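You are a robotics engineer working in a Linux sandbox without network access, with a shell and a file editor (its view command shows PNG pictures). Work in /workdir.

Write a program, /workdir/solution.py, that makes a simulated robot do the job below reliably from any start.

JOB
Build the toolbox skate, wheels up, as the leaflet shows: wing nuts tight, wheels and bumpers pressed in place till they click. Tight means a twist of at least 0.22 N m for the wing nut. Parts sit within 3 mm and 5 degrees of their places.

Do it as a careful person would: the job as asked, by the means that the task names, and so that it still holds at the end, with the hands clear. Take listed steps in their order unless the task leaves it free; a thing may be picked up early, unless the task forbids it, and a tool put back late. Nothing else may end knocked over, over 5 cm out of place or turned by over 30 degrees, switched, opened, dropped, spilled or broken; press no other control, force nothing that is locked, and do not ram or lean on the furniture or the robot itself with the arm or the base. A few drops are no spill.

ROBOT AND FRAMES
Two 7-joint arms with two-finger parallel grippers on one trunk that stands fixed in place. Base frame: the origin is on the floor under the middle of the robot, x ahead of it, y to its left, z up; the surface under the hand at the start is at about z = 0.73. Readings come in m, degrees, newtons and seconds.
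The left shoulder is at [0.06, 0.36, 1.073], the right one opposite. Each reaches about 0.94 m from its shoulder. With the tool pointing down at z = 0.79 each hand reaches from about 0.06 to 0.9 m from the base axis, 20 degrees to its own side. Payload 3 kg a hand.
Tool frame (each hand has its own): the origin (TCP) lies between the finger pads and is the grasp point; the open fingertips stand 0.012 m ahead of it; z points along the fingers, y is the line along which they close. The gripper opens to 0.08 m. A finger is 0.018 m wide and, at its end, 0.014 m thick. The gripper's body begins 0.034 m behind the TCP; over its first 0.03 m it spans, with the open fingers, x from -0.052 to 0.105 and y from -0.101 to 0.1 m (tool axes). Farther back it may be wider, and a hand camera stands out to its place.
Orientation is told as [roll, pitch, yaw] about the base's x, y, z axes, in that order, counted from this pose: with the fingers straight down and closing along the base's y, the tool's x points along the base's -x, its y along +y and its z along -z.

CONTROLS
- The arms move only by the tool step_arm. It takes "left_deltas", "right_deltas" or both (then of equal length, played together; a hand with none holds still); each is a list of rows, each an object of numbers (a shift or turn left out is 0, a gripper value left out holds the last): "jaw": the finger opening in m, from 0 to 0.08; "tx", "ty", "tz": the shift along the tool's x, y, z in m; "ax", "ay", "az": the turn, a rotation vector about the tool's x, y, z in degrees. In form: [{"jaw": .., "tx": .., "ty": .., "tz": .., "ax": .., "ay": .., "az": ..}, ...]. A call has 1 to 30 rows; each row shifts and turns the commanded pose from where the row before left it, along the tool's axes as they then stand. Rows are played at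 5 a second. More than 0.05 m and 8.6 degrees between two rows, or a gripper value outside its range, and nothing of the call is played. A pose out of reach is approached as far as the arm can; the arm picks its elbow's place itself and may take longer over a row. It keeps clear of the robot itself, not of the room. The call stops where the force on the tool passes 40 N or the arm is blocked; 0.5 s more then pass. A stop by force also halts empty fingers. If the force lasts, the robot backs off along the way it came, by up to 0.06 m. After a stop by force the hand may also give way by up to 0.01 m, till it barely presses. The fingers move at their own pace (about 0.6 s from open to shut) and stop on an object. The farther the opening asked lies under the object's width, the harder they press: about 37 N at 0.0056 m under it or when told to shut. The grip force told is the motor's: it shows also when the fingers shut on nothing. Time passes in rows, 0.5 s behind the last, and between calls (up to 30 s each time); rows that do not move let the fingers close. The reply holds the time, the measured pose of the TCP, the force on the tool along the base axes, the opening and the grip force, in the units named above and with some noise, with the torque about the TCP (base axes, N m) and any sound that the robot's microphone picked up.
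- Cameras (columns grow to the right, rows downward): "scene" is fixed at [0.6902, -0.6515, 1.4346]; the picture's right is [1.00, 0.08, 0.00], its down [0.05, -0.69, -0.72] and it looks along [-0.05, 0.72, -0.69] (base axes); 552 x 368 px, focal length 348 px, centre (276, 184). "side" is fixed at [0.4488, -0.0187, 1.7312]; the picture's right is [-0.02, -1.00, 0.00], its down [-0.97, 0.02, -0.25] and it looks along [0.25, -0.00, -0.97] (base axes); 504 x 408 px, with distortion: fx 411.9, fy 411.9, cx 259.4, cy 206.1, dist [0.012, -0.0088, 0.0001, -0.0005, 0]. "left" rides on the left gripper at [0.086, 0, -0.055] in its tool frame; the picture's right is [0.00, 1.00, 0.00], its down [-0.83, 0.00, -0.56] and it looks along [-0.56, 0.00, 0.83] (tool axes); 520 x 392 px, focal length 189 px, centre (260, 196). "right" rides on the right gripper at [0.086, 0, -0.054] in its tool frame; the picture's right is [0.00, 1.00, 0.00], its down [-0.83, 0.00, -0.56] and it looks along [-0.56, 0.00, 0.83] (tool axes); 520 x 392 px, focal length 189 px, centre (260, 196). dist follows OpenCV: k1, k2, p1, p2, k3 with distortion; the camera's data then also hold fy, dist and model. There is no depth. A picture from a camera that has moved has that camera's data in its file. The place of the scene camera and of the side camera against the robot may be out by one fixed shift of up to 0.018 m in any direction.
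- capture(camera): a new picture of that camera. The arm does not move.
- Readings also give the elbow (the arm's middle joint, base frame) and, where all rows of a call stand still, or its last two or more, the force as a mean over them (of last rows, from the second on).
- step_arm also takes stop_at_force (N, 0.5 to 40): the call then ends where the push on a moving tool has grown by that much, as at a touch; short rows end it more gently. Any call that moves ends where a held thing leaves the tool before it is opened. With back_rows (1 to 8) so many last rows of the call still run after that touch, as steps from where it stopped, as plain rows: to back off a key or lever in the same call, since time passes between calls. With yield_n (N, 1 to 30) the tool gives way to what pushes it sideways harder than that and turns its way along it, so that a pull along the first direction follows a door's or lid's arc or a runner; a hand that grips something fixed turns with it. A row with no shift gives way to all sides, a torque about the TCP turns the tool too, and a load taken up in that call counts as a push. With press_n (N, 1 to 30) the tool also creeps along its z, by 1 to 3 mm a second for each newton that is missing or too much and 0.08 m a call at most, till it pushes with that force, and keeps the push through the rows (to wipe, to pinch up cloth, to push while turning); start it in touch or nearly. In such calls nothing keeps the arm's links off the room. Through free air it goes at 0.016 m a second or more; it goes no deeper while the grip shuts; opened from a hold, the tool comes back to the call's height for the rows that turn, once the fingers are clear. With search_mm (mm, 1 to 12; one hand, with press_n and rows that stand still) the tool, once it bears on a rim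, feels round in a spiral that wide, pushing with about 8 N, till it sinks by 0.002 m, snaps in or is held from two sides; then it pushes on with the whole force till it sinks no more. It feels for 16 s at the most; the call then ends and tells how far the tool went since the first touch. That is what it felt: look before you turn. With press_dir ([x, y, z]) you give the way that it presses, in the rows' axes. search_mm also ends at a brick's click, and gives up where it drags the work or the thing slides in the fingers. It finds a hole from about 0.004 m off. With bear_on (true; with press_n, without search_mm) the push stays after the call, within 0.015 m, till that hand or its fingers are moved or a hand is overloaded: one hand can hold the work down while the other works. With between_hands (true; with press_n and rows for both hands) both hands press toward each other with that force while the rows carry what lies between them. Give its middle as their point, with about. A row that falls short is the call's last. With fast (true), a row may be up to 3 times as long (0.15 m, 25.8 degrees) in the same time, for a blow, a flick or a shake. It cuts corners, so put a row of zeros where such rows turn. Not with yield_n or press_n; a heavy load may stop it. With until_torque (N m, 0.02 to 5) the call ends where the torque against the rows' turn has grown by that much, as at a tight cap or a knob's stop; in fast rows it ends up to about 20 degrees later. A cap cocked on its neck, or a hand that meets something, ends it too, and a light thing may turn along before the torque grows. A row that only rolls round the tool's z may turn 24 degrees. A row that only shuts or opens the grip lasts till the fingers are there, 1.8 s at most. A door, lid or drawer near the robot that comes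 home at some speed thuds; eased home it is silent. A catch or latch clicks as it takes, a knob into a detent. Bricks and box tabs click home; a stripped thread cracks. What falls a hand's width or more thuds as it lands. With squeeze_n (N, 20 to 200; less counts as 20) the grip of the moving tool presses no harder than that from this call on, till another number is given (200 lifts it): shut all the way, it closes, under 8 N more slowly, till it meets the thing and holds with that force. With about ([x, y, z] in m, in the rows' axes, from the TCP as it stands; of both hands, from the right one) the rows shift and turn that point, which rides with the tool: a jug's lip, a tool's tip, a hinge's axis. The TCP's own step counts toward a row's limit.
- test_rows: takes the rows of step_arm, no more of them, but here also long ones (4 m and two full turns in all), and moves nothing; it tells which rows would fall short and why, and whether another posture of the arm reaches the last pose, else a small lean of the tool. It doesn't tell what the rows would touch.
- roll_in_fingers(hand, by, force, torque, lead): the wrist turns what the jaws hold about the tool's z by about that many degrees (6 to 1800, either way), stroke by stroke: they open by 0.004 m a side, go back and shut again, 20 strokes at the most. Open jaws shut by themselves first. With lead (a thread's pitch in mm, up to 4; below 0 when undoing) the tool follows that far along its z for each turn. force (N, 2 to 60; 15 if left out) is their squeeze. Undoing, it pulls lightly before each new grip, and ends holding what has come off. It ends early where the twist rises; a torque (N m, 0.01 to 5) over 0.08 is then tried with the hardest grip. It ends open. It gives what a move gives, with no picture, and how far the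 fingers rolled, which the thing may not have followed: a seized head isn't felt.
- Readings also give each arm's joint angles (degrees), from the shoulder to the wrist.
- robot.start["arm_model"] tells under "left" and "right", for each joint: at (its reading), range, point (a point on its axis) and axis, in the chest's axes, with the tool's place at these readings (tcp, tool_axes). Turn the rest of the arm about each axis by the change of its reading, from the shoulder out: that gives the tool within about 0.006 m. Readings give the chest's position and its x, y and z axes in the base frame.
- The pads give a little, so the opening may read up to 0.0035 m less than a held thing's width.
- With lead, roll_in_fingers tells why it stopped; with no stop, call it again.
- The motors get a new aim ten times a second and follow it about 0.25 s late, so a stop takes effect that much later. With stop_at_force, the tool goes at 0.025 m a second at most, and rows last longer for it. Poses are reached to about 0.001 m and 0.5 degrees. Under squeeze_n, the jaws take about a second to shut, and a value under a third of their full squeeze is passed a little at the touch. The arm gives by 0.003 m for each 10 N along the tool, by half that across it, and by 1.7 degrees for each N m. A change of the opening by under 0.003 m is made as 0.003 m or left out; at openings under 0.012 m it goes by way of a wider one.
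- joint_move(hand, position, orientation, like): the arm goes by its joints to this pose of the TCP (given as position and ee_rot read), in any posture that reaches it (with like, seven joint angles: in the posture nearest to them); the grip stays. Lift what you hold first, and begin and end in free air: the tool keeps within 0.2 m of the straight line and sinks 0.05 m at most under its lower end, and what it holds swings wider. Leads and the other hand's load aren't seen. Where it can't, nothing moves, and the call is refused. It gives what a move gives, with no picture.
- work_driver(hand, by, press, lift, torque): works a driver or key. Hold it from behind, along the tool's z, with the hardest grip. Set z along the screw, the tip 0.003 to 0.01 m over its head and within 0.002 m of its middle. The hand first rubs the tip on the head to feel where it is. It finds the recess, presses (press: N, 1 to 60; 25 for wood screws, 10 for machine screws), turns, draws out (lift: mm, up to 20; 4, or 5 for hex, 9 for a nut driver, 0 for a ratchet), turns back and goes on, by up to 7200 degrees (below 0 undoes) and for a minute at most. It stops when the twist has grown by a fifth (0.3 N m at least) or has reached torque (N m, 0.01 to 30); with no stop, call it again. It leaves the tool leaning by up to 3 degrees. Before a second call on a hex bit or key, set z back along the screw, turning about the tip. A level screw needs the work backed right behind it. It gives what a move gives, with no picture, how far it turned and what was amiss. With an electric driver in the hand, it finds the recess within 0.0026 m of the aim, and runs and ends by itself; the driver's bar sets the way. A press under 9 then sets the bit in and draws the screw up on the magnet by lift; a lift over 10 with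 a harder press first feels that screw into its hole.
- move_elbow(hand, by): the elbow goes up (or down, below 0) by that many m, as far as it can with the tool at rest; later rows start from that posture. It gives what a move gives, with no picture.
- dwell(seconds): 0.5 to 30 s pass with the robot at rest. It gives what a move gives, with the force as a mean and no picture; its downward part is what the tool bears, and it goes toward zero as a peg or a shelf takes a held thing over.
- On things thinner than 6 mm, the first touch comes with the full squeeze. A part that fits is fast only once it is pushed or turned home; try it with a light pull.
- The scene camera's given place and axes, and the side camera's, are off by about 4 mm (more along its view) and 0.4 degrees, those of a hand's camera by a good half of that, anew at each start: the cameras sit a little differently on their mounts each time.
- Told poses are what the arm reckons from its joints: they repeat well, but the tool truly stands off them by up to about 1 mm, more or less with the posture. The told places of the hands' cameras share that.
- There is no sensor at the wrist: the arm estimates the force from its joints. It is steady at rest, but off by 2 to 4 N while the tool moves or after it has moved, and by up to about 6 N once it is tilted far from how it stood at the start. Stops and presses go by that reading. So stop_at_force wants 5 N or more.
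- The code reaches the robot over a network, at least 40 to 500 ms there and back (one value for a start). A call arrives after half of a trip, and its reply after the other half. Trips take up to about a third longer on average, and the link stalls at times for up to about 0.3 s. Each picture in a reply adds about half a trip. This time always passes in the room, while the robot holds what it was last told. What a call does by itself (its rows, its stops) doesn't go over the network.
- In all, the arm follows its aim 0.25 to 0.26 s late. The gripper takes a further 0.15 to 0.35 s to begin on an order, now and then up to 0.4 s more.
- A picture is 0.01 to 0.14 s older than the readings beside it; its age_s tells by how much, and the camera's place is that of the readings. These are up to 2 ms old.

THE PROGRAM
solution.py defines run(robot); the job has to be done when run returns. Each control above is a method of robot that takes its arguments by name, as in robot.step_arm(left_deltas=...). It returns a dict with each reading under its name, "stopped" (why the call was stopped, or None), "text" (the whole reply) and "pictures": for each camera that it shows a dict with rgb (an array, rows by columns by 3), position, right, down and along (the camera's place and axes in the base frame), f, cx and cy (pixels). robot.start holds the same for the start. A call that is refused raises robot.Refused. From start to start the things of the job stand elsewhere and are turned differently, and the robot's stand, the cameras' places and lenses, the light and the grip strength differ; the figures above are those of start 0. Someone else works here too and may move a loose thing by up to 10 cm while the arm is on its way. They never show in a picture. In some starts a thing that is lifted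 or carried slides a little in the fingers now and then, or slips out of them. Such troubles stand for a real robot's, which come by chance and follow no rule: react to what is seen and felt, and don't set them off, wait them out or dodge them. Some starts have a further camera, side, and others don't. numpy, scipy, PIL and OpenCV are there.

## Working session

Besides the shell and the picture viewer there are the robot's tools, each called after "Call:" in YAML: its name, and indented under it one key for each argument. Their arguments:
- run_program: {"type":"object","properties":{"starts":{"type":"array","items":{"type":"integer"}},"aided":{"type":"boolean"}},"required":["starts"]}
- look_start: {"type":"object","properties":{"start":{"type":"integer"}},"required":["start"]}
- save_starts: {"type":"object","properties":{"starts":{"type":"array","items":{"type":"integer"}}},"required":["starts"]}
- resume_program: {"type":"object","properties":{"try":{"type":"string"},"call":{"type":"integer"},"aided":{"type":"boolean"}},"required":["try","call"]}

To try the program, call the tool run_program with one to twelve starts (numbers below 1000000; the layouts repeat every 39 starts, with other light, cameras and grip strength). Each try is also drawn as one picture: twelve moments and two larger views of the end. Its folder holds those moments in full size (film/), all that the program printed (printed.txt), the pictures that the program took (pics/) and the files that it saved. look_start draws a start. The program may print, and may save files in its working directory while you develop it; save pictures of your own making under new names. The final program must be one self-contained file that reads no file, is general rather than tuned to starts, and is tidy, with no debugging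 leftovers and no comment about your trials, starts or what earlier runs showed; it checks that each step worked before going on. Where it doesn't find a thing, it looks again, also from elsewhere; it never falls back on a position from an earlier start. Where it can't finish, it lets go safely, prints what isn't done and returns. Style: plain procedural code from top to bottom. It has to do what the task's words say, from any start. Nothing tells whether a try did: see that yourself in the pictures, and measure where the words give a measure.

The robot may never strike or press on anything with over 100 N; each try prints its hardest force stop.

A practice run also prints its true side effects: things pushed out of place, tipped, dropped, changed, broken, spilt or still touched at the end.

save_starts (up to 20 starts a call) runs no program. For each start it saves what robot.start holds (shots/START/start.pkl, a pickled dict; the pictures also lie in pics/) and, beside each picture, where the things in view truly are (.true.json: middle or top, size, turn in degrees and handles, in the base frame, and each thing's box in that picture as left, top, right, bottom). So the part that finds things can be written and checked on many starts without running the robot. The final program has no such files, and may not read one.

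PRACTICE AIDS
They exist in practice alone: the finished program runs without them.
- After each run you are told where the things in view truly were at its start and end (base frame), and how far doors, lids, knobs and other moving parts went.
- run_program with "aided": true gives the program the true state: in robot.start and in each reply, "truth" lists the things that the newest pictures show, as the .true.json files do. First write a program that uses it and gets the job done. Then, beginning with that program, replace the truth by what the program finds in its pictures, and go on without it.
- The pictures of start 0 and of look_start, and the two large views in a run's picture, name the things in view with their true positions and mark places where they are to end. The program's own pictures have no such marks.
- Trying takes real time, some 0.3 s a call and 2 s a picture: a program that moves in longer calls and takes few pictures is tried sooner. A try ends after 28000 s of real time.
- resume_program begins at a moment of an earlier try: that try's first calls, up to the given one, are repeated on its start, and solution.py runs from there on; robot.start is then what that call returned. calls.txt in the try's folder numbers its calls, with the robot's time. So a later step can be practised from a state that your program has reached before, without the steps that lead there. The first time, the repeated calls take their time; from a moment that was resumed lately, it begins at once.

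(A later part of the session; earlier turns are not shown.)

Call:
run_program:
  starts: [146,147,149,150,151,153,154,160]

```text
start 146: the program ran to its end; ended at 1294 s after 431 calls; force stops 0; side effects: none; picture: runs/038_start146/film.png
truly, at the start (base frame, m): wheel fork middle [0.529, 0.375, 0.751], turned 54.0 degrees; wheel fork middle [0.595, 0.483, 0.751], turned 106.0 degrees; wheel fork middle [0.423, 0.22, 0.751], turned -78.0 degrees; wheel fork middle [0.775, 0.402, 0.751], turned 76.0 degrees; wing nut middle [0.854, -0.287, 0.739], turned 105.0 degrees; wing nut middle [0.608, -0.123, 0.739], turned -67.0 degrees; wing nut middle [0.775, -0.105, 0.739], turned -115.0 degrees; wing nut middle [0.721, -0.264, 0.739], turned 12.0 degrees; skate wheel middle [0.662, 0.338, 0.75], turned 99.0 degrees; skate wheel middle [0.795, 0.284, 0.75], turned 114.0 degrees; skate wheel middle [0.796, -0.196, 0.75], turned -132.0 degrees; skate wheel middle [0.55, -0.164, 0.75], turned -142.0 degrees; corner bumper middle [0.509, -0.05, 0.737], turned -138.0 degrees; corner bumper middle [0.42, -0.118, 0.737], turned -110.0 degrees; corner bumper middle [0.649, -0.195, 0.737], turned -93.0 degrees; corner bumper middle [0.903, -0.255, 0.737], turned -172.0 degrees
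truly, at the end (base frame, m): wheel fork middle [0.687, 0.003, 0.759], turned -179.0 degrees; wheel fork middle [0.605, 0.177, 0.759], turned 0.0 degrees; wheel fork middle [0.605, 0.003, 0.759], turned -180.0 degrees; wheel fork middle [0.686, 0.178, 0.759], turned 0.0 degrees; wing nut middle [0.605, 0.145, 0.751], turned -21.0 degrees; wing nut middle [0.687, 0.145, 0.751], turned -33.0 degrees; wing nut middle [0.687, 0.035, 0.751], turned -20.0 degrees; wing nut middle [0.605, 0.035, 0.751], turned 150.0 degrees; skate wheel middle [0.605, 0.203, 0.773], turned 0.0 degrees; skate wheel middle [0.686, 0.204, 0.773], turned 0.0 degrees; skate wheel middle [0.688, -0.023, 0.773], turned 0.0 degrees; skate wheel middle [0.605, -0.023, 0.773], turned 0.0 degrees; corner bumper middle [0.708, 0.248, 0.745], turned 57.0 degrees; corner bumper middle [0.583, -0.068, 0.745], turned 146.0 degrees; corner bumper middle [0.582, 0.248, 0.745], turned -137.0 degrees; corner bumper middle [0.709, -0.068, 0.745], turned -97.0 degrees
{'fork': 4, 'wing nut': 4, 'wheel': 4, 'bumper': 4} failures 0

start 147: the program ran to its end; ended at 1057 s after 558 calls; force stops 1, the hardest at 40 N; side effects: skate nut2 is still touched; picture: runs/038_start147/film.png
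truly, at the start (base frame, m): wheel fork middle [0.767, 0.53, 0.751], turned -179.0 degrees; wheel fork middle [0.584, 0.408, 0.751], turned 163.0 degrees; wheel fork middle [0.66, 0.314, 0.751], turned 97.0 degrees; wheel fork middle [0.441, 0.289, 0.751], turned -129.0 degrees; wing nut middle [0.632, -0.288, 0.739], turned -122.0 degrees; wing nut middle [0.504, -0.173, 0.739], turned -136.0 degrees; wing nut middle [0.526, -0.3, 0.739], turned -177.0 degrees; wing nut middle [0.507, 0.133, 0.739], turned -88.0 degrees; skate wheel middle [0.676, 0.451, 0.75], turned -67.0 degrees; skate wheel middle [0.822, 0.36, 0.75], turned 73.0 degrees; skate wheel middle [0.822, -0.075, 0.749], turned -112.0 degrees; skate wheel middle [0.811, -0.147, 0.75], turned -113.0 degrees; corner bumper middle [0.862, -0.306, 0.737], turned 87.0 degrees; corner bumper middle [0.913, -0.213, 0.737], turned 150.0 degrees; corner bumper middle [0.622, -0.163, 0.737], turned 19.0 degrees; corner bumper middle [0.701, -0.168, 0.737], turned -67.0 degrees
truly, at the end (base frame, m): wheel fork middle [0.724, -0.011, 0.759], turned 178.0 degrees; wheel fork middle [0.595, 0.143, 0.756], turned 9.0 degrees; wheel fork middle [0.729, 0.162, 0.759], turned -2.0 degrees; wheel fork middle [0.642, -0.01, 0.759], turned 179.0 degrees; wing nut middle [0.632, -0.288, 0.739], turned -122.0 degrees; wing nut middle [0.603, 0.005, 0.782], turned 44.0 degrees; wing nut middle [0.526, -0.3, 0.739], turned -177.0 degrees; wing nut middle [0.514, 0.149, 0.739], turned 5.0 degrees; skate wheel middle [0.676, 0.451, 0.75], turned -67.0 degrees; skate wheel middle [0.822, 0.36, 0.75], turned 73.0 degrees; skate wheel middle [0.822, -0.075, 0.749], turned -112.0 degrees; skate wheel middle [0.811,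 -0.147, 0.75], turned -113.0 degrees; corner bumper middle [0.862, -0.306, 0.737], turned 87.0 degrees; corner bumper middle [0.913, -0.213, 0.737], turned 150.0 degrees; corner bumper middle [0.622, -0.163, 0.737], turned 19.0 degrees; corner bumper middle [0.701, -0.168, 0.737], turned -67.0 degrees
Trying again: the fork has slid too far in the fingers.
Trying again: stopped in row 14 (left hand): the held thing left the tool; the commanded pose is now the measured one.
Trying again: the arm fell short.
Trying again: the wing nut has slid too far in the fingers.
Trying again: the wing nut has slid too far in the fingers.
Trying again: the wing nut did not go in.
Trying again: the wing nut did not go in.
Trying again: the wing nut has slid too far in the fingers.
Trying again: the wing nut did not go in.
Trying again: the wing nut did not go in.
Trying again: the wing nut did not go in.
Trying again: the wing nut did not go in.
Trying again: the wing nut did not go in.
Trying again: the wing nut did not go in.
too many failures
{'fork': 4, 'wing nut': 0, 'wheel': 0, 'bumper': 0} failures 15

start 149: the program ran to its end; ended at 1147 s after 427 calls; force stops 0; side effects: none; picture: runs/038_start149/film.png
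truly, at the start (base frame, m): wheel fork middle [0.587, 0.484, 0.751], turned -147.0 degrees; wheel fork middle [0.39, 0.18, 0.751], turned 51.0 degrees; wheel fork middle [0.578, 0.376, 0.751], turned 84.0 degrees; wheel fork middle [0.804, 0.466, 0.751], turned 9.0 degrees; wing nut middle [0.765, -0.202, 0.739], turned -6.0 degrees; wing nut middle [0.63, -0.127, 0.739], turned -70.0 degrees; wing nut middle [0.493, -0.21, 0.739], turned 61.0 degrees; wing nut middle [0.338, -0.006, 0.739], turned -104.0 degrees; skate wheel middle [0.7, 0.254, 0.749], turned 172.0 degrees; skate wheel middle [0.772, 0.335, 0.75], turned 90.0 degrees; skate wheel middle [0.745, 0.091, 0.76], turned -93.0 degrees; skate wheel middle [0.733, -0.094, 0.75], turned -28.0 degrees; corner bumper middle [0.438, 0.098, 0.737], turned 42.0 degrees; corner bumper middle [0.68, -0.166, 0.737], turned 92.0 degrees; corner bumper middle [0.559, -0.086, 0.737], turned 0.0 degrees; corner bumper middle [0.666, -0.267, 0.737], turned -86.0 degrees
truly, at the end (base frame, m): wheel fork middle [0.636, 0.052, 0.759], turned -180.0 degrees; wheel fork middle [0.555, 0.051, 0.759], turned -180.0 degrees; wheel fork middle [0.635, 0.226, 0.759], turned 1.0 degrees; wheel fork middle [0.553, 0.226, 0.759], turned 0.0 degrees; wing nut middle [0.554, 0.083, 0.751], turned 134.0 degrees; wing nut middle [0.635, 0.194, 0.751], turned -6.0 degrees; wing nut middle [0.636, 0.084, 0.751], turned 141.0 degrees; wing nut middle [0.553, 0.193, 0.751], turned -28.0 degrees; skate wheel middle [0.555, 0.025, 0.773], turned 1.0 degrees; skate wheel middle [0.634, 0.252, 0.773], turned 1.0 degrees; skate wheel middle [0.636, 0.026, 0.773], turned 0.0 degrees; skate wheel middle [0.553, 0.252, 0.773], turned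 1.0 degrees; corner bumper middle [0.656, 0.298, 0.745], turned 90.0 degrees; corner bumper middle [0.659, -0.018, 0.745], turned 1.0 degrees; corner bumper middle [0.533, -0.02, 0.745], turned 61.0 degrees; corner bumper middle [0.53, 0.296, 0.745], turned 167.0 degrees
{'fork': 4, 'wing nut': 4, 'wheel': 4, 'bumper': 4} failures 0

start 150: the program ran to its end; ended at 1535 s after 518 calls; force stops 0; side effects: none; picture: runs/038_start150/film.png
truly, at the start (base frame, m): wheel fork middle [0.408, 0.06, 0.751], turned -144.0 degrees; wheel fork middle [0.79, 0.365, 0.751], turned 73.0 degrees; wheel fork middle [0.699, 0.277, 0.751], turned -6.0 degrees; wheel fork middle [0.577, 0.297, 0.751], turned -114.0 degrees; wing nut middle [0.421, -0.312, 0.739], turned 143.0 degrees; wing nut middle [0.672, -0.298, 0.739], turned 5.0 degrees; wing nut middle [0.611, -0.231, 0.739], turned 41.0 degrees; wing nut middle [0.496, -0.294, 0.739], turned 43.0 degrees; skate wheel middle [0.426, 0.2, 0.75], turned -96.0 degrees; skate wheel middle [0.779, -0.19, 0.75], turned 81.0 degrees; skate wheel middle [0.779, 0.264, 0.75], turned 137.0 degrees; skate wheel middle [0.451, -0.126, 0.75], turned -166.0 degrees; corner bumper middle [0.435, -0.049, 0.737], turned 2.0 degrees; corner bumper middle [0.851, -0.302, 0.737], turned -40.0 degrees; corner bumper middle [0.736, -0.384, 0.737], turned -27.0 degrees; corner bumper middle [0.775, -0.307, 0.737], turned 52.0 degrees
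truly, at the end (base frame, m): wheel fork middle [0.546, -0.095, 0.759], turned 179.0 degrees; wheel fork middle [0.628, -0.097, 0.759], turned 178.0 degrees; wheel fork middle [0.633, 0.077, 0.759], turned -2.0 degrees; wheel fork middle [0.552, 0.08, 0.759], turned -1.0 degrees; wing nut middle [0.547, -0.063, 0.751], turned 38.0 degrees; wing nut middle [0.629, -0.065, 0.751], turned 133.0 degrees; wing nut middle [0.633, 0.045, 0.751], turned 131.0 degrees; wing nut middle [0.551, 0.047, 0.751], turned 152.0 degrees; skate wheel middle [0.553, 0.106, 0.773], turned -2.0 degrees; skate wheel middle [0.634, 0.103, 0.773], turned -1.0 degrees; skate wheel middle [0.627, -0.123, 0.773], turned -1.0 degrees; skate wheel middle [0.545, -0.121, 0.773], turned -1.0 degrees; corner bumper middle [0.523, -0.165, 0.745], turned 1.0 degrees; corner bumper middle [0.657, 0.147, 0.745], turned -95.0 degrees; corner bumper middle [0.532, 0.151, 0.745], turned 135.0 degrees; corner bumper middle [0.648, -0.169, 0.745], turned -38.0 degrees
Trying again: the fork is not made out in the fingers.
Trying again: stopped in row 25 (right hand): the held thing left the tool; the commanded pose is now the measured one.
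{'fork': 4, 'wing nut': 4, 'wheel': 4, 'bumper': 4} failures 3

start 151: the program ran to its end; ended at 1247 s after 465 calls; force stops 0; side effects: none; picture: runs/038_start151/film.png
truly, at the start (base frame, m): wheel fork middle [0.518, 0.141, 0.751], turned 10.0 degrees; wheel fork middle [0.545, 0.352, 0.751], turned -78.0 degrees; wheel fork middle [0.883, 0.274, 0.751], turned 175.0 degrees; wheel fork middle [0.716, 0.348, 0.751], turned 70.0 degrees; wing nut middle [0.537, -0.414, 0.739], turned -78.0 degrees; wing nut middle [0.68, -0.425, 0.739], turned -34.0 degrees; wing nut middle [0.914, -0.337, 0.739], turned -45.0 degrees; wing nut middle [0.49, -0.341, 0.739], turned 18.0 degrees; skate wheel middle [0.672, 0.212, 0.75], turned 75.0 degrees; skate wheel middle [0.75, 0.131, 0.749], turned -174.0 degrees; skate wheel middle [0.76, -0.082, 0.749], turned -174.0 degrees; skate wheel middle [0.803, -0.249, 0.75], turned -115.0 degrees; corner bumper middle [0.751, -0.347, 0.737], turned -114.0 degrees; corner bumper middle [0.614, -0.307, 0.737], turned 17.0 degrees; corner bumper middle [0.416, -0.191, 0.737], turned -75.0 degrees; corner bumper middle [0.452, -0.103, 0.737], turned 57.0 degrees
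truly, at the end (base frame, m): wheel fork middle [0.7, -0.097, 0.759], turned -177.0 degrees; wheel fork middle [0.618, -0.101, 0.759], turned -176.0 degrees; wheel fork middle [0.69, 0.077, 0.759], turned 3.0 degrees; wheel fork middle [0.609, 0.073, 0.759], turned 3.0 degrees; wing nut middle [0.617, -0.069, 0.751], turned 116.0 degrees; wing nut middle [0.611, 0.041, 0.751], turned -62.0 degrees; wing nut middle [0.699, -0.064, 0.751], turned 107.0 degrees; skate wheel middle [0.689, 0.103, 0.773], turned 4.0 degrees; skate wheel middle [0.702, -0.123, 0.773], turned -177.0 degrees; skate wheel middle [0.607, 0.099, 0.773], turned 2.0 degrees; skate wheel middle [0.62, -0.127, 0.773], turned 3.0 degrees; corner bumper middle [0.583, 0.142, 0.745], turned -51.0 degrees; corner bumper middle [0.726, -0.166, 0.745], turned -55.0 degrees; corner bumper middle [0.601, -0.173, 0.745], turned -177.0 degrees; corner bumper middle [0.709, 0.149, 0.745], turned -166.0 degrees; pin link middle [0.59, -0.5, 0.753], turned -88.0 degrees
Trying again: the fork is not where it was seen.
Trying again: stopped in row 15 (left hand): the held thing left the tool; the commanded pose is now the measured one.
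{'fork': 4, 'wing nut': 4, 'wheel': 4, 'bumper': 4} failures 2

start 153: the program ran to its end; ended at 1323 s after 443 calls; force stops 0; side effects: none; picture: runs/038_start153/film.png
truly, at the start (base frame, m): wheel fork middle [0.784, 0.183, 0.751], turned -96.0 degrees; wheel fork middle [0.898, 0.303, 0.751], turned 82.0 degrees; wheel fork middle [0.624, 0.323, 0.751], turned -142.0 degrees; wheel fork middle [0.485, 0.2, 0.751], turned -179.0 degrees; wing nut middle [0.48, -0.139, 0.739], turned -43.0 degrees; wing nut middle [0.489, -0.209, 0.739], turned 34.0 degrees; wing nut middle [0.762, -0.382, 0.739], turned -105.0 degrees; wing nut middle [0.521, -0.344, 0.739], turned -55.0 degrees; skate wheel middle [0.454, 0.044, 0.75], turned 16.0 degrees; skate wheel middle [0.65, -0.291, 0.75], turned -140.0 degrees; skate wheel middle [0.751, -0.05, 0.749], turned -173.0 degrees; skate wheel middle [0.787, -0.26, 0.75], turned -37.0 degrees; corner bumper middle [0.467, -0.028, 0.737], turned 84.0 degrees; corner bumper middle [0.541, -0.418, 0.737], turned -59.0 degrees; corner bumper middle [0.668, -0.414, 0.737], turned -141.0 degrees; corner bumper middle [0.529, -0.284, 0.737], turned -5.0 degrees
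truly, at the end (base frame, m): wheel fork middle [0.604, 0.079, 0.759], turned -1.0 degrees; wheel fork middle [0.685, 0.078, 0.759], turned -1.0 degrees; wheel fork middle [0.6, -0.095, 0.759], turned 179.0 degrees; wheel fork middle [0.683, -0.096, 0.759], turned 179.0 degrees; wing nut middle [0.601, -0.063, 0.751], turned -24.0 degrees; wing nut middle [0.603, 0.047, 0.751], turned 151.0 degrees; wing nut middle [0.683, -0.065, 0.751], turned -65.0 degrees; wing nut middle [0.685, 0.045, 0.751], turned -32.0 degrees; skate wheel middle [0.604, 0.105, 0.773], turned -1.0 degrees; skate wheel middle [0.6, -0.121, 0.773], turned -1.0 degrees; skate wheel middle [0.683, -0.122, 0.773], turned -1.0 degrees; skate wheel middle [0.686, 0.104, 0.773], turned 179.0 degrees; corner bumper middle [0.709, 0.148, 0.745], turned -169.0 degrees; corner bumper middle [0.583, 0.15, 0.745], turned 45.0 degrees; corner bumper middle [0.704, -0.168, 0.745], turned 100.0 degrees; corner bumper middle [0.578, -0.166, 0.745], turned -97.0 degrees
Trying again: the wing nut is not where it was seen.
{'fork': 4, 'wing nut': 4, 'wheel': 4, 'bumper': 4} failures 1

start 154: the program ran to its end; ended at 1283 s after 435 calls; force stops 1, the hardest at 40 N; side effects: none; picture: runs/038_start154/film.png
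truly, at the start (base frame, m): wheel fork middle [0.379, 0.112, 0.751], turned -49.0 degrees; wheel fork middle [0.519, 0.383, 0.751], turned -98.0 degrees; wheel fork middle [0.672, 0.412, 0.751], turned 96.0 degrees; wheel fork middle [0.551, 0.29, 0.751], turned 106.0 degrees; wing nut middle [0.654, -0.189, 0.739], turned -16.0 degrees; wing nut middle [0.454, -0.055, 0.739], turned 169.0 degrees; wing nut middle [0.776, -0.23, 0.739], turned 17.0 degrees; wing nut middle [0.475, -0.116, 0.739], turned -155.0 degrees; skate wheel middle [0.842, 0.31, 0.75], turned 99.0 degrees; skate wheel middle [0.424, 0.009, 0.75], turned -111.0 degrees; skate wheel middle [0.668, 0.295, 0.75], turned -25.0 degrees; skate wheel middle [0.732, -0.103, 0.749], turned -53.0 degrees; corner bumper middle [0.615, -0.352, 0.737], turned 118.0 degrees; corner bumper middle [0.382, -0.167, 0.737], turned 40.0 degrees; corner bumper middle [0.718, -0.246, 0.737], turned -20.0 degrees; corner bumper middle [0.642, -0.244, 0.737], turned -60.0 degrees
truly, at the end (base frame, m): wheel fork middle [0.553, 0.129, 0.759], turned 0.0 degrees; wheel fork middle [0.553, -0.045, 0.759], turned 180.0 degrees; wheel fork middle [0.634, 0.129, 0.759], turned 0.0 degrees; wheel fork middle [0.635, -0.045, 0.759], turned -180.0 degrees; wing nut middle [0.552, 0.097, 0.751], turned 149.0 degrees; wing nut middle [0.634, 0.097, 0.751], turned 160.0 degrees; wing nut middle [0.634, -0.013, 0.751], turned 122.0 degrees; wing nut middle [0.552, -0.013, 0.751], turned -83.0 degrees; skate wheel middle [0.635, 0.155, 0.774], turned -179.0 degrees; skate wheel middle [0.635, -0.071, 0.773], turned 0.0 degrees; skate wheel middle [0.553, 0.155, 0.773], turned 180.0 degrees; skate wheel middle [0.553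, -0.071, 0.773], turned -1.0 degrees; corner bumper middle [0.53, -0.116, 0.745], turned -4.0 degrees; corner bumper middle [0.657, 0.2, 0.745], turned -123.0 degrees; corner bumper middle [0.531, 0.2, 0.745], turned 132.0 degrees; corner bumper middle [0.656, -0.116, 0.745], turned -151.0 degrees
{'fork': 4, 'wing nut': 4, 'wheel': 4, 'bumper': 4} failures 0

start 160: the program ran to its end; ended at 1155 s after 415 calls; force stops 0; side effects: none; picture: runs/038_start160/film.png
truly, at the start (base frame, m): wheel fork middle [0.846, 0.377, 0.751], turned 163.0 degrees; wheel fork middle [0.495, 0.275, 0.751], turned -9.0 degrees; wheel fork middle [0.816, 0.211, 0.751], turned 94.0 degrees; wheel fork middle [0.723, 0.324, 0.751], turned 79.0 degrees; wing nut middle [0.614, -0.264, 0.739], turned 98.0 degrees; wing nut middle [0.438, -0.15, 0.739], turned -123.0 degrees; wing nut middle [0.831, -0.379, 0.739], turned -158.0 degrees; wing nut middle [0.668, -0.262, 0.739], turned -171.0 degrees; skate wheel middle [0.497, 0.159, 0.75], turned 46.0 degrees; skate wheel middle [0.842, 0.054, 0.76], turned -91.0 degrees; skate wheel middle [0.841, -0.016, 0.76], turned -91.0 degrees; skate wheel middle [0.755, -0.251, 0.75], turned -23.0 degrees; corner bumper middle [0.589, -0.358, 0.737], turned 133.0 degrees; corner bumper middle [0.662, -0.421, 0.737], turned -63.0 degrees; corner bumper middle [0.449, -0.225, 0.737], turned 174.0 degrees; corner bumper middle [0.554, -0.242, 0.737], turned 101.0 degrees
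truly, at the end (base frame, m): wheel fork middle [0.604, -0.097, 0.759], turned 180.0 degrees; wheel fork middle [0.685, -0.097, 0.759], turned -180.0 degrees; wheel fork middle [0.686, 0.077, 0.759], turned 0.0 degrees; wheel fork middle [0.603, 0.078, 0.759], turned 1.0 degrees; wing nut middle [0.686, -0.065, 0.751], turned 151.0 degrees; wing nut middle [0.604, 0.045, 0.751], turned -22.0 degrees; wing nut middle [0.604, -0.065, 0.751], turned -25.0 degrees; wing nut middle [0.686, 0.045, 0.751], turned 160.0 degrees; skate wheel middle [0.604, -0.123, 0.773], turned -1.0 degrees; skate wheel middle [0.686, 0.103, 0.773], turned 179.0 degrees; skate wheel middle [0.686, -0.123, 0.773], turned 180.0 degrees; skate wheel middle [0.603, 0.104, 0.773], turned 0.0 degrees; corner bumper middle [0.708, -0.168, 0.745], turned 57.0 degrees; corner bumper middle [0.582, 0.148, 0.745], turned -4.0 degrees; corner bumper middle [0.708, 0.148, 0.745], turned -53.0 degrees; corner bumper middle [0.582, -0.168, 0.745], turned -167.0 degrees
Trying again: the wing nut has slid too far in the fingers.
Trying again: stopped in row 7 (left hand): the held thing left the tool; the commanded pose is now the measured one.
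{'fork': 4, 'wing nut': 4, 'wheel': 4, 'bumper': 4} failures 2
```

```bash
cd /workdir; sed -n 1,130p runs/038_start147/notes.txt | grep -v "elbow\|unw" | cut -c1-170
```

```text
18 34s PLAN fork left 0 13 1.28 [0.660 0.314 0.752]
20 58s refind fork 0.75 [0.2 0.2 0.1] 0.22
22 62s grip fork 36.00 27.40 [0.3 -0.6 -0.5]
24 66s in hand fork 0.87 [0.9 0.4 0.0 -0.0 -0.9 -0.0] 0.87 [0.6 0.4 0.3 -0.0 -0.9 -0.0]
24 66s deck [0.7 0.6] [-0.2 0.6 0.1]
27 71s fork over 1.53
29 73s hangs 0.19
30 73s deck [0.8 0.6] [-0.2 0.1 -0.0]
30 73s seat fork 0.65 [-0.4 -1.8 0.0]
30 73s PLAN fork left 1 0 1.18 [0.768 0.531 0.752]
32 77s refind fork 0.84 [-0.9 -1.6 0.2] 0.03
35 83s grip fork 36.00 26.50 [-0.4 0.6 -0.2]
38 90s in hand fork 0.87 [0.2 0.5 0.7 -0.0 -0.1 0.0] 0.87 [0.1 0.5 0.9 -0.0 -0.0 0.0]
38 90s deck [0.9 0.4] [-0.3 0.6 0.2]
40 94s fork over 0.86
42 96s hangs 0.21
43 96s deck [0.9 0.5] [-0.4 0.3 0.2]
43 96s seat fork 0.74 [-0.1 0.1 0.0]
43 96s PLAN fork right 3 13 1.36 [0.442 0.289 0.752]
47 110s refind fork 0.84 [-1.3 0.1 0.1] 0.30
49 115s grip fork 36.00 26.70 [0.2 -0.6 -0.8]
51 120s in hand fork 0.88 [0.7 0.2 0.1 -0.0 -1.0 -0.0] 0.91 [-0.1 0.2 0.9 -0.0 -0.7 -0.0]
51 120s deck [0.7 0.5] [-1.2 -0.2 0.3]
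55 125s fork over -0.82
57 127s hangs 0.22
58 127s deck [0.8 0.6] [-1.2 -0.3 0.2]
58 127s seat fork 0.78 [-0.2 0.4 0.0]
58 127s PLAN fork left 2 14 2.35 [0.584 0.409 0.752]
62 137s refind fork 0.76 [-0.1 0.1 0.1] 0.06
64 142s grip fork 36.00 27.50 [-0.0 0.3 -0.4]
67 149s in hand fork 0.22 [1.3 0.5 -0.0 0.0 -0.1 -0.0] 0.85 [-0.9 0.4 -18.3 -0.1 -2.7 -0.2]
67 149s deck pushed? 0.08 0.51 [-4.1 -21.3 -0.2] 5.31
71 152s in hand fork 0.23 [-0.4 0.9 -0.1 0.0 -0.0 -0.0] 0.82 [-16.0 0.2 3.3 0.0 20.4 0.1]
71 152s deck pushed? 0.57 0.88 [-1.0 -4.6 0.7] 0.49
74 154s in hand fork 0.33 [-0.3 0.9 -0.1 -0.0 -0.1 -0.1] 0.85 [-12.3 -0.2 3.4 0.0 20.1 -0.0]
74 154s deck [0.7 0.5] [-0.3 -0.6 -0.3]
74 154s FAILED the fork has slid too far in the fingers
76 159s in hand fork 0.70 [0.1 0.0 0.6 -0.0 0.6 0.1] 0.92 [-1.3 0.0 1.5 0.0 3.5 0.1]
79 174s set down fork True 0.55
81 176s hangs 0.13
81 176s PLAN fork left 2 14 1.42 [0.460 0.015 0.751]
83 179s refind fork 0.80 [0.3 -0.1 0.1] 0.16
85 183s grip fork 36.00 27.50 [-0.7 0.6 -1.1]
86 186s FAILED stopped in row 14 (left hand): the held thing left the tool; the comma
88 188s hangs 0.26
92 194s spot fork [0.538 0.125 0.738] 0.67
99 206s tumbled 0.40 0.38 [541.2 94.3 754.6] 9.34
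99 206s spot fork [0.543 0.082 0.738] 0.67
105 219s tumbled 0.74 0.16 [551.9 92.0 746.7] 115.77
105 219s PLAN fork left None 42 2.68 [0.539 0.094 0.752]
107 246s refind fork 0.77 [0.1 -0.2 0.1] 0.30
109 250s grip fork 36.40 27.20 [-0.0 -0.4 0.7]
112 260s set down fork False 1.02
114 262s hangs 0.17
118 268s spot fork [0.445 0.002 0.738] 0.73
118 268s PLAN fork right 2 0 1.57 [0.445 0.013 0.752]
122 282s refind fork 0.85 [-1.5 0.5 0.1] 0.11
124 286s grip fork 36.00 27.40 [0.3 0.0 -0.2]
127 290s in hand fork 0.14 [-0.1 -0.6 -0.0 -0.0 0.0 -0.0] 0.23 [-23.3 -0.6 -8.3 -0.0 36.8 -0.1]
127 290s deck pushed? 0.21 0.31 [-13.9 17.5 -0.1] 9.83
127 290s deck [0.2 0.2] [-0.2 0.4 0.0]
130 292s FAILED the arm fell short
132 297s in hand fork 0.22 [0.1 -0.1 0.0 -0.0 0.0 0.0] 0.87 [-5.3 0.5 -17.3 0.1 -1.4 -0.1]
136 303s set down fork True 1.24
138 305s hangs 0.31
138 305s PLAN fork right 2 0 0.96 [0.460 0.015 0.751]
140 307s refind fork 0.83 [-0.3 1.4 0.2] 0.67
143 312s grip fork 36.00 26.90 [-0.4 0.1 0.4]
145 315s in hand fork 0.88 [-1.3 0.3 0.4 -0.0 -0.1 -0.0] 0.88 [-1.3 0.2 0.4 0.0 0.0 -0.1]
145 315s deck pushed? 0.16 0.28 [-15.5 4.3 0.0] 9.29
145 315s deck [0.2 0.2] [0.2 0.4 0.0]
148 321s fork over 0.15
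150 322s hangs 0.28
151 322s deck pushed? 0.16 0.35 [22.8 10.5 -0.1] 8.15
151 322s deck [0.2 0.4] [0.6 -0.2 -0.1]
151 322s seat fork 0.45 [-1.2 0.7 -0.0]
151 322s PLAN wing nut left 3 0 1.30 [0.503 -0.173 0.740]
155 336s refind wing nut 0.83 [1.1 0.6 -0.0] 0.62
157 340s grip wing nut 16.20 27.30 [0.2 0.5 -0.0]
159 346s in hand wing nut 0.71 [1.6 0.4 0.2 0.0 0.0 -0.0] 0.73 [0.8 0.5 0.8 0.0 0.8 -0.1]
159 346s deck pushed? 0.13 0.31 [13.9 12.2 -0.0] 0.15
159 346s deck [0.1 0.5] [0.0 -0.3 0.0]
163 350s nut over 13.87
164 356s nut turned None -0.53 [0.9 17.1 7.0]
165 357s pulled 4.50 [3.4 10.0 -1.6]
169 361s in hand wing nut 0.40 [1.1 0.3 0.1 0.1 0.0 -21.0] 0.70 [6.8 0.2 -0.1 3.9 -18.2 -23.6]
169 361s deck pushed? 0.14 0.28 [12.2 12.8 -0.1] 0.49
169 361s deck [0.1 0.5] [0.4 -0.2 0.1]
169 361s FAILED the wing nut has slid too far in the fingers
171 365s in hand wing nut 0.66 [-0.1 -0.2 0.1 -0.0 -0.1 -0.0] 0.69 [-0.6 -0.2 0.4 -0.0 1.2 0.3]
173 371s set down wing nut True -0.88
174 373s PLAN wing nut left 3 0 1.24 [0.460 0.015 0.739]
176 377s refind wing nut 0.55 [-1.8 -0.4 -0.0] 11.81
179 382s grip wing nut 15.80 26.70 [0.8 -0.4 -0.4]
181 385s in hand wing nut 0.70 [0.7 0.5 0.1 0.1 -0.1 -12.3] 0.72 [0.1 0.5 0.5 -0.1 1.4 -12.2]
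181 385s deck pushed? 0.13 0.25 [12.8 8.6 0.0] 2.49
181 385s deck [0.1 0.5] [0.2 -0.2 0.1]
184 389s nut over 10.30
185 394s nut turned None -0.50 [8.1 11.1 7.6]
186 395s pulled 2.40 [5.1 10.5 -1.1]
190 400s in hand wing nut 0.51 [1.2 0.7 0.1 -0.0 -0.1 -12.7] 0.64 [0.6 0.3 2.0 1.0 -8.7 -10.7]
190 400s deck pushed? 0.13 0.26 [21.6 7.9 -0.1] 6.36
190 400s deck [0.1 0.5] [0.5 -0.7 0.0]
190 400s FAILED the wing nut has slid too far in the fingers
192 403s in hand wing nut 0.59 [0.1 -0.1 0.0 -0.0 0.1 -0.4] 0.64 [2.0 -0.3 -1.3 0.0 -3.9 0.8]
194 406s set down wing nut False 0.90
199 414s spot wing nut [0.463 0.015 0.739] 0.73
199 414s PLAN wing nut left 3 0 1.38 [0.463 0.015 0.740]
201 419s refind wing nut 0.76 [0.2 -0.1 -0.0] 0.14
203 423s grip wing nut 16.20 27.40 [-0.4 -0.1 -0.7]
205 426s in hand wing nut 0.47 [1.0 -1.1 0.1 0.0 0.0 6.2] 0.70 [-1.1 0.3 2.7 -0.0 0.5 0.1]
205 426s deck pushed? 0.13 0.24 [20.5 15.4 -0.0] 5.84
205 426s deck [0.1 0.5] [0.3 0.5 0.1]
208 430s nut over 12.72
209 435s nut turned stopped in row 21 (left hand): the force on the tool passed its limit  0.62 [-0.8 0.6 1.4]
210 436s pulled 7.80 [-0.6 -0.4 0.0]
214 440s in hand wing nut 0.67 [0.6 0.2 0.0 0.0 -0.0 -2.2] 0.72 [1.5 0.2 -0.5 0.0 -1.9 -2.3]
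214 440s deck pushed? 0.13 0.24 [22.2 8.9 -0.0] 7.27
214 440s deck [0.1 0.5] [0.3 0.0 0.1]
216 443s nut over 12.13
```

View /workdir/runs/038_start147/film.png

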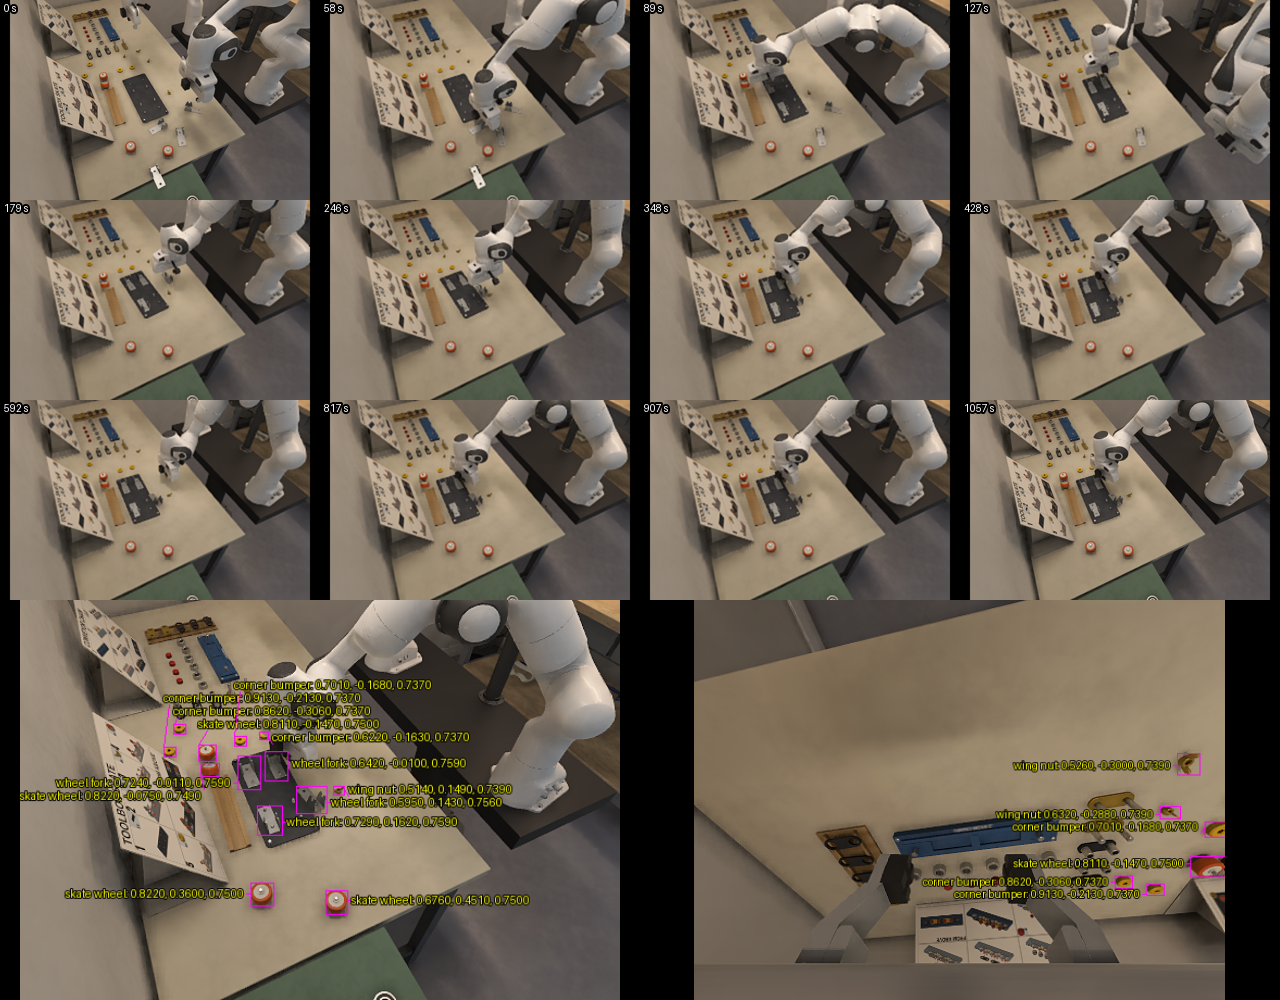

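```bash
cd /workdir; wc -l src/*.py; cat src/d_room.py
```

```text
  209 src/a_shapes.py
  254 src/b_vision.py
  284 src/c_find.py
  115 src/d_room.py
  342 src/e_move.py
  293 src/f_plan.py
  439 src/g_handle.py
   86 src/h_run.py
 2022 total


# ---------------------------------------------------------------- reach and clearance

UPPER_ARM, FOREARM, FOREARM_BEND = 0.3266, 0.3928, np.radians(12.1)
WRIST_BACK, WRIST_ASIDE, LINK_RADIUS = 0.207, 0.088, 0.058
FULL_STRETCH = 0.716

# The hand's body as boxes in the tool frame (mm): palm, side box, camera in three steps, its rod, flange.
BODY = [((-21, 21), (-102, 102), (-100, -34)), ((-52, -21), (-18, 18), (-82, -43)),
        ((74, 91), (-15, 15), (-76, -44)), ((91, 100), (-15, 15), (-78, -52)), ((100, 109), (-15, 15), (-78, -61)),
        ((21, 90), (-8, 8), (-90, -58)), ((-62, 62), (-62, 62), (-160, -105))]


def posture(hand, poses):
    """For tool poses, with the elbow up: the arm's stretch, its last three joint angles, points on its links."""
    shoulder = state["shoulder"][hand]
    z = poses[:, :3, 2]
    back = poses[:, :3, 3] - WRIST_BACK * z
    forearm = unit(back - shoulder)
    for _ in range(6):
        outward = unit(forearm - z * (forearm * z).sum(1, keepdims=True))
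        wrist = back - WRIST_ASIDE * outward
        stretch = norm(wrist - shoulder, axis=1)
        line = unit(wrist - shoulder)
        across = unit(np.cross((0, 0, 1), line))
        cosine = (stretch ** 2 + FOREARM ** 2 - UPPER_ARM ** 2) / (2 * stretch * FOREARM)
        dip = (np.arccos(np.clip(cosine, -1, 1)) + FOREARM_BEND)[:, None]
        forearm = line * np.cos(dip) + np.cross(across, line) * np.sin(dip)
    hinge = np.cross(outward, z)
    roll = np.arctan2((np.cross(across, hinge) * forearm).sum(1), (across * hinge).sum(1))
    bend = np.arccos(np.clip((forearm * z).sum(1), -1, 1))
    spin = np.arctan2(-(poses[:, :3, 1] * outward).sum(1), -(poses[:, :3, 0] * outward).sum(1))
    spin = np.degrees(spin) * state["spin sense"][hand]
    lowest = np.mean(state["spin range"][hand]) - 180
    links = np.stack([back, wrist, wrist + 0.07 * hinge, wrist - 0.07 * hinge, wrist - 0.12 * forearm,
                      wrist - 0.24 * forearm], 1)
    return stretch, np.degrees(roll), np.degrees(bend), (spin - lowest) % 360 + lowest, links


def strain(hand, poses):
    """What these tool poses cost the arm; infinite where it can't take them."""
    stretch, roll, bend, spin, _ = posture(hand, poses)
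    low, high = state["spin range"][hand]
    spare = np.minimum(spin - low, high - spin)
    able = (stretch < FULL_STRETCH) & (stretch > 0.27) & (abs(roll) < 115) & (bend > 14) & (bend < 170) & (spare > 7)
    cost = ((np.maximum(stretch - 0.68, 0) / 0.02) ** 2 + np.maximum(abs(roll) - 45, 0) / 40 + np.maximum(30 - bend, 0) / 15
            + np.maximum(25 - spare, 0) / 15)
    return np.where(able, cost, np.inf)


def things_about(without=None):
    things = [(name, state[name]) for name in ("deck", "tray", "leaflet") if state[name] is not None]
    return things + known_parts(without)


def make_room(things):
    """What the hands must keep off: a map of heights, and points on the things' edges."""
    heights = np.where(state["clutter"], TABLE + 35 * MM, TABLE).astype(np.float32)
    rim = state["clutter"] & (cv2.erode(state["clutter"].astype(np.uint8), disc(1)) == 0)
    points = [np.c_[GRID[rim], heights[rim]][::2]]
    for kind, pose in things:
        samples = SHAPES[kind]["samples"]
        placed = apply(pose, samples[:, :3])
        points.append(placed[np.unique(np.rint(placed / (4 * MM)), axis=0, return_index=True)[1]])
        for corners, planes in zip(solids_at(kind, pose), SHAPES[kind]["planes"]):
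            planes = planes @ inv(pose)
            (i, j), (k, m) = cell_of(corners.min(0)), cell_of(corners.max(0)) + 1
            rise = np.where(abs(planes[:, 2]) < 1e-6, 1e-6, planes[:, 2])
            level = -(GRID[i:k, j:m] @ planes[:, :2].T + planes[:, 3]) / rise
            top, bottom = np.where(rise > 0, level, np.inf).min(2), np.where(rise < 0, level, -np.inf).max(2)
            heights[i:k, j:m] = np.maximum(heights[i:k, j:m], np.where(top >= bottom, top, 0))
    return dict(heights=heights, points=np.vstack(points).astype(np.float32))


def cell_of(points):
    return np.clip(np.rint((points[..., :2] - GRID[0, 0]) / CELL).astype(int), 0, np.array(GRID.shape[:2]) - 1)


def height_over(room, points):
    cells = cell_of(points)
    return points[..., 2] - room["heights"][cells[..., 0], cells[..., 1]]


def box_gaps(boxes, points):
    """The least distance of the points from each box; below zero inside."""
    outside = abs(points[:, None] - boxes.mean(2)) - np.diff(boxes)[..., 0] / 2
    return (norm(np.maximum(outside, 0), axis=2) + np.minimum(outside.max(2), 0)).min(0, initial=1)


def hand_boxes(opening, held=None):
    """The hand as boxes in the tool frame (m): four for the fingers, then its body and what it holds."""
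    half = opening / 2 / MM
    fingers = [((-x, x), sorted((k * half, k * (half + thick))), z) for k in (1, -1)
               for x, thick, z in ((9, 14, (-9, 12)), (12, 24, (-34, -9)))]
    boxes = np.array(fingers + BODY) * MM
    if held is not None:
        corners = apply(inv(held["grip"]), SHAPES[held["kind"]]["corners"])
        boxes = np.vstack([boxes, [np.c_[corners.min(0), corners.max(0)]]])
    return boxes


def clearance(hand, poses, boxes, room):
    """The room left round hand and arm at each tool pose (m), less what their outline may be off by."""
    corners = np.array([box(*sides) for sides in boxes])
    links = posture(hand, poses)[4]
    gaps = []
    for pose, centres in zip(poses, links):
        near = room["points"][norm(room["points"] - pose[:3, 3], axis=1) < 0.22]
        beside = box_gaps(boxes, apply(inv(pose), near))
        above = height_over(room, apply(pose, corners)).min(1)
        arm = min(norm(room["points"][::3, None] - centres, axis=2).min(), height_over(room, centres).min())
        gaps.append(min(beside[:4].min(), 5 * above[:4].min(), beside[4:].min() - 2 * MM, above[4:].min() - 2 * MM,
                        arm - LINK_RADIUS - 5 * MM))
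    return np.array(gaps)
```

```bash
cd /workdir; cat src/h_run.py
```

```text
# ---------------------------------------------------------------- the job

MOST_STEPS = 150
MOST_SEARCHES = 6


def put_aside():
    """Sets the held part down on the table, to take it afresh."""
    held = state["held"]
    plan = plan_set_down(held, held["hand"], {held["number"]: (0, None, None)}, mount_options(held["kind"]))
    if plan is None:
        raise Failed(f"no place to set the {held['kind']} down")
    set_down(plan)


def put_down_here():
    """Lowers the held part onto whatever is under it, and lets go."""
    held = state["held"]
    hand, pose = held["hand"], held_pose()
    if holding(hand, held["width"]):
        move(hand, raised(tool(hand), TABLE - pose[2, 3]), 2 * MM, stop_at_force=6)
    state["lost"] = (held["kind"], pose[:3, 3])
    let_go(hand, held["opening"])


def run_errand(plan):
    part = plan["part"]
    note("PLAN", part["kind"], plan["hand"], plan["place"], plan["grip"], plan["cost"], middle_of(part["kind"], part["pose"]))
    try:
        take(plan)
        if not stays_fast(plan["hand"]):
            set_down(plan) if plan["place"] is None else mount(plan)
    except Failed:
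        state["failures"].append((part["kind"], middle_of(part["kind"], part["pose"]), (plan["hand"], plan["grip"])))
        raise


def advance(kind):
    """Does the next thing that is needed to get a kind mounted."""
    held = state["held"]
    if held and holding(held["hand"], held["width"]) and held["tries"] < 2:
        held["tries"] += 1
        put_aside()
    elif held:
        put_down_here()
    elif state["lost"]:
        (lost, point), state["lost"] = state["lost"], None
        search(lost, np.r_[point[:2], TABLE + 0.01])
    else:
        plan = plan_next(kind) or (plan_clearing(kind) if state["searches"][kind] and not missing(kind) else None)
        if plan:
            run_errand(plan)
        else:
            note("LOOK")
            state["searches"][kind] += 1
            state["loose"] = [part for part in state["loose"] if part["kind"] != kind]
            search(kind)


def unfinished():
    return [kind for kind in KINDS if len(state["mounted"][kind]) < 4]


def run(robot):
    if not survey(begin(robot)):
        print("Not done: the deck was not found, so nothing is mounted.")
        return
    for _ in range(MOST_STEPS):
        if not unfinished() or state["searches"][unfinished()[0]] > MOST_SEARCHES:
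            break
        try:
            advance(unfinished()[0])
        except Failed as trouble:
            note("FAILED", trouble)
            print(f"Trying again: {trouble}.")
    try:
        if state["held"]:
            put_down_here()
        for hand in HANDS:
            park(hand)
    except Failed as trouble:
        print(f"The hands may not be clear: {trouble}.")
    for kind in unfinished():
        print(f"Not done: {4 - len(state['mounted'][kind])} of the 4 {kind}s are not mounted.")
```

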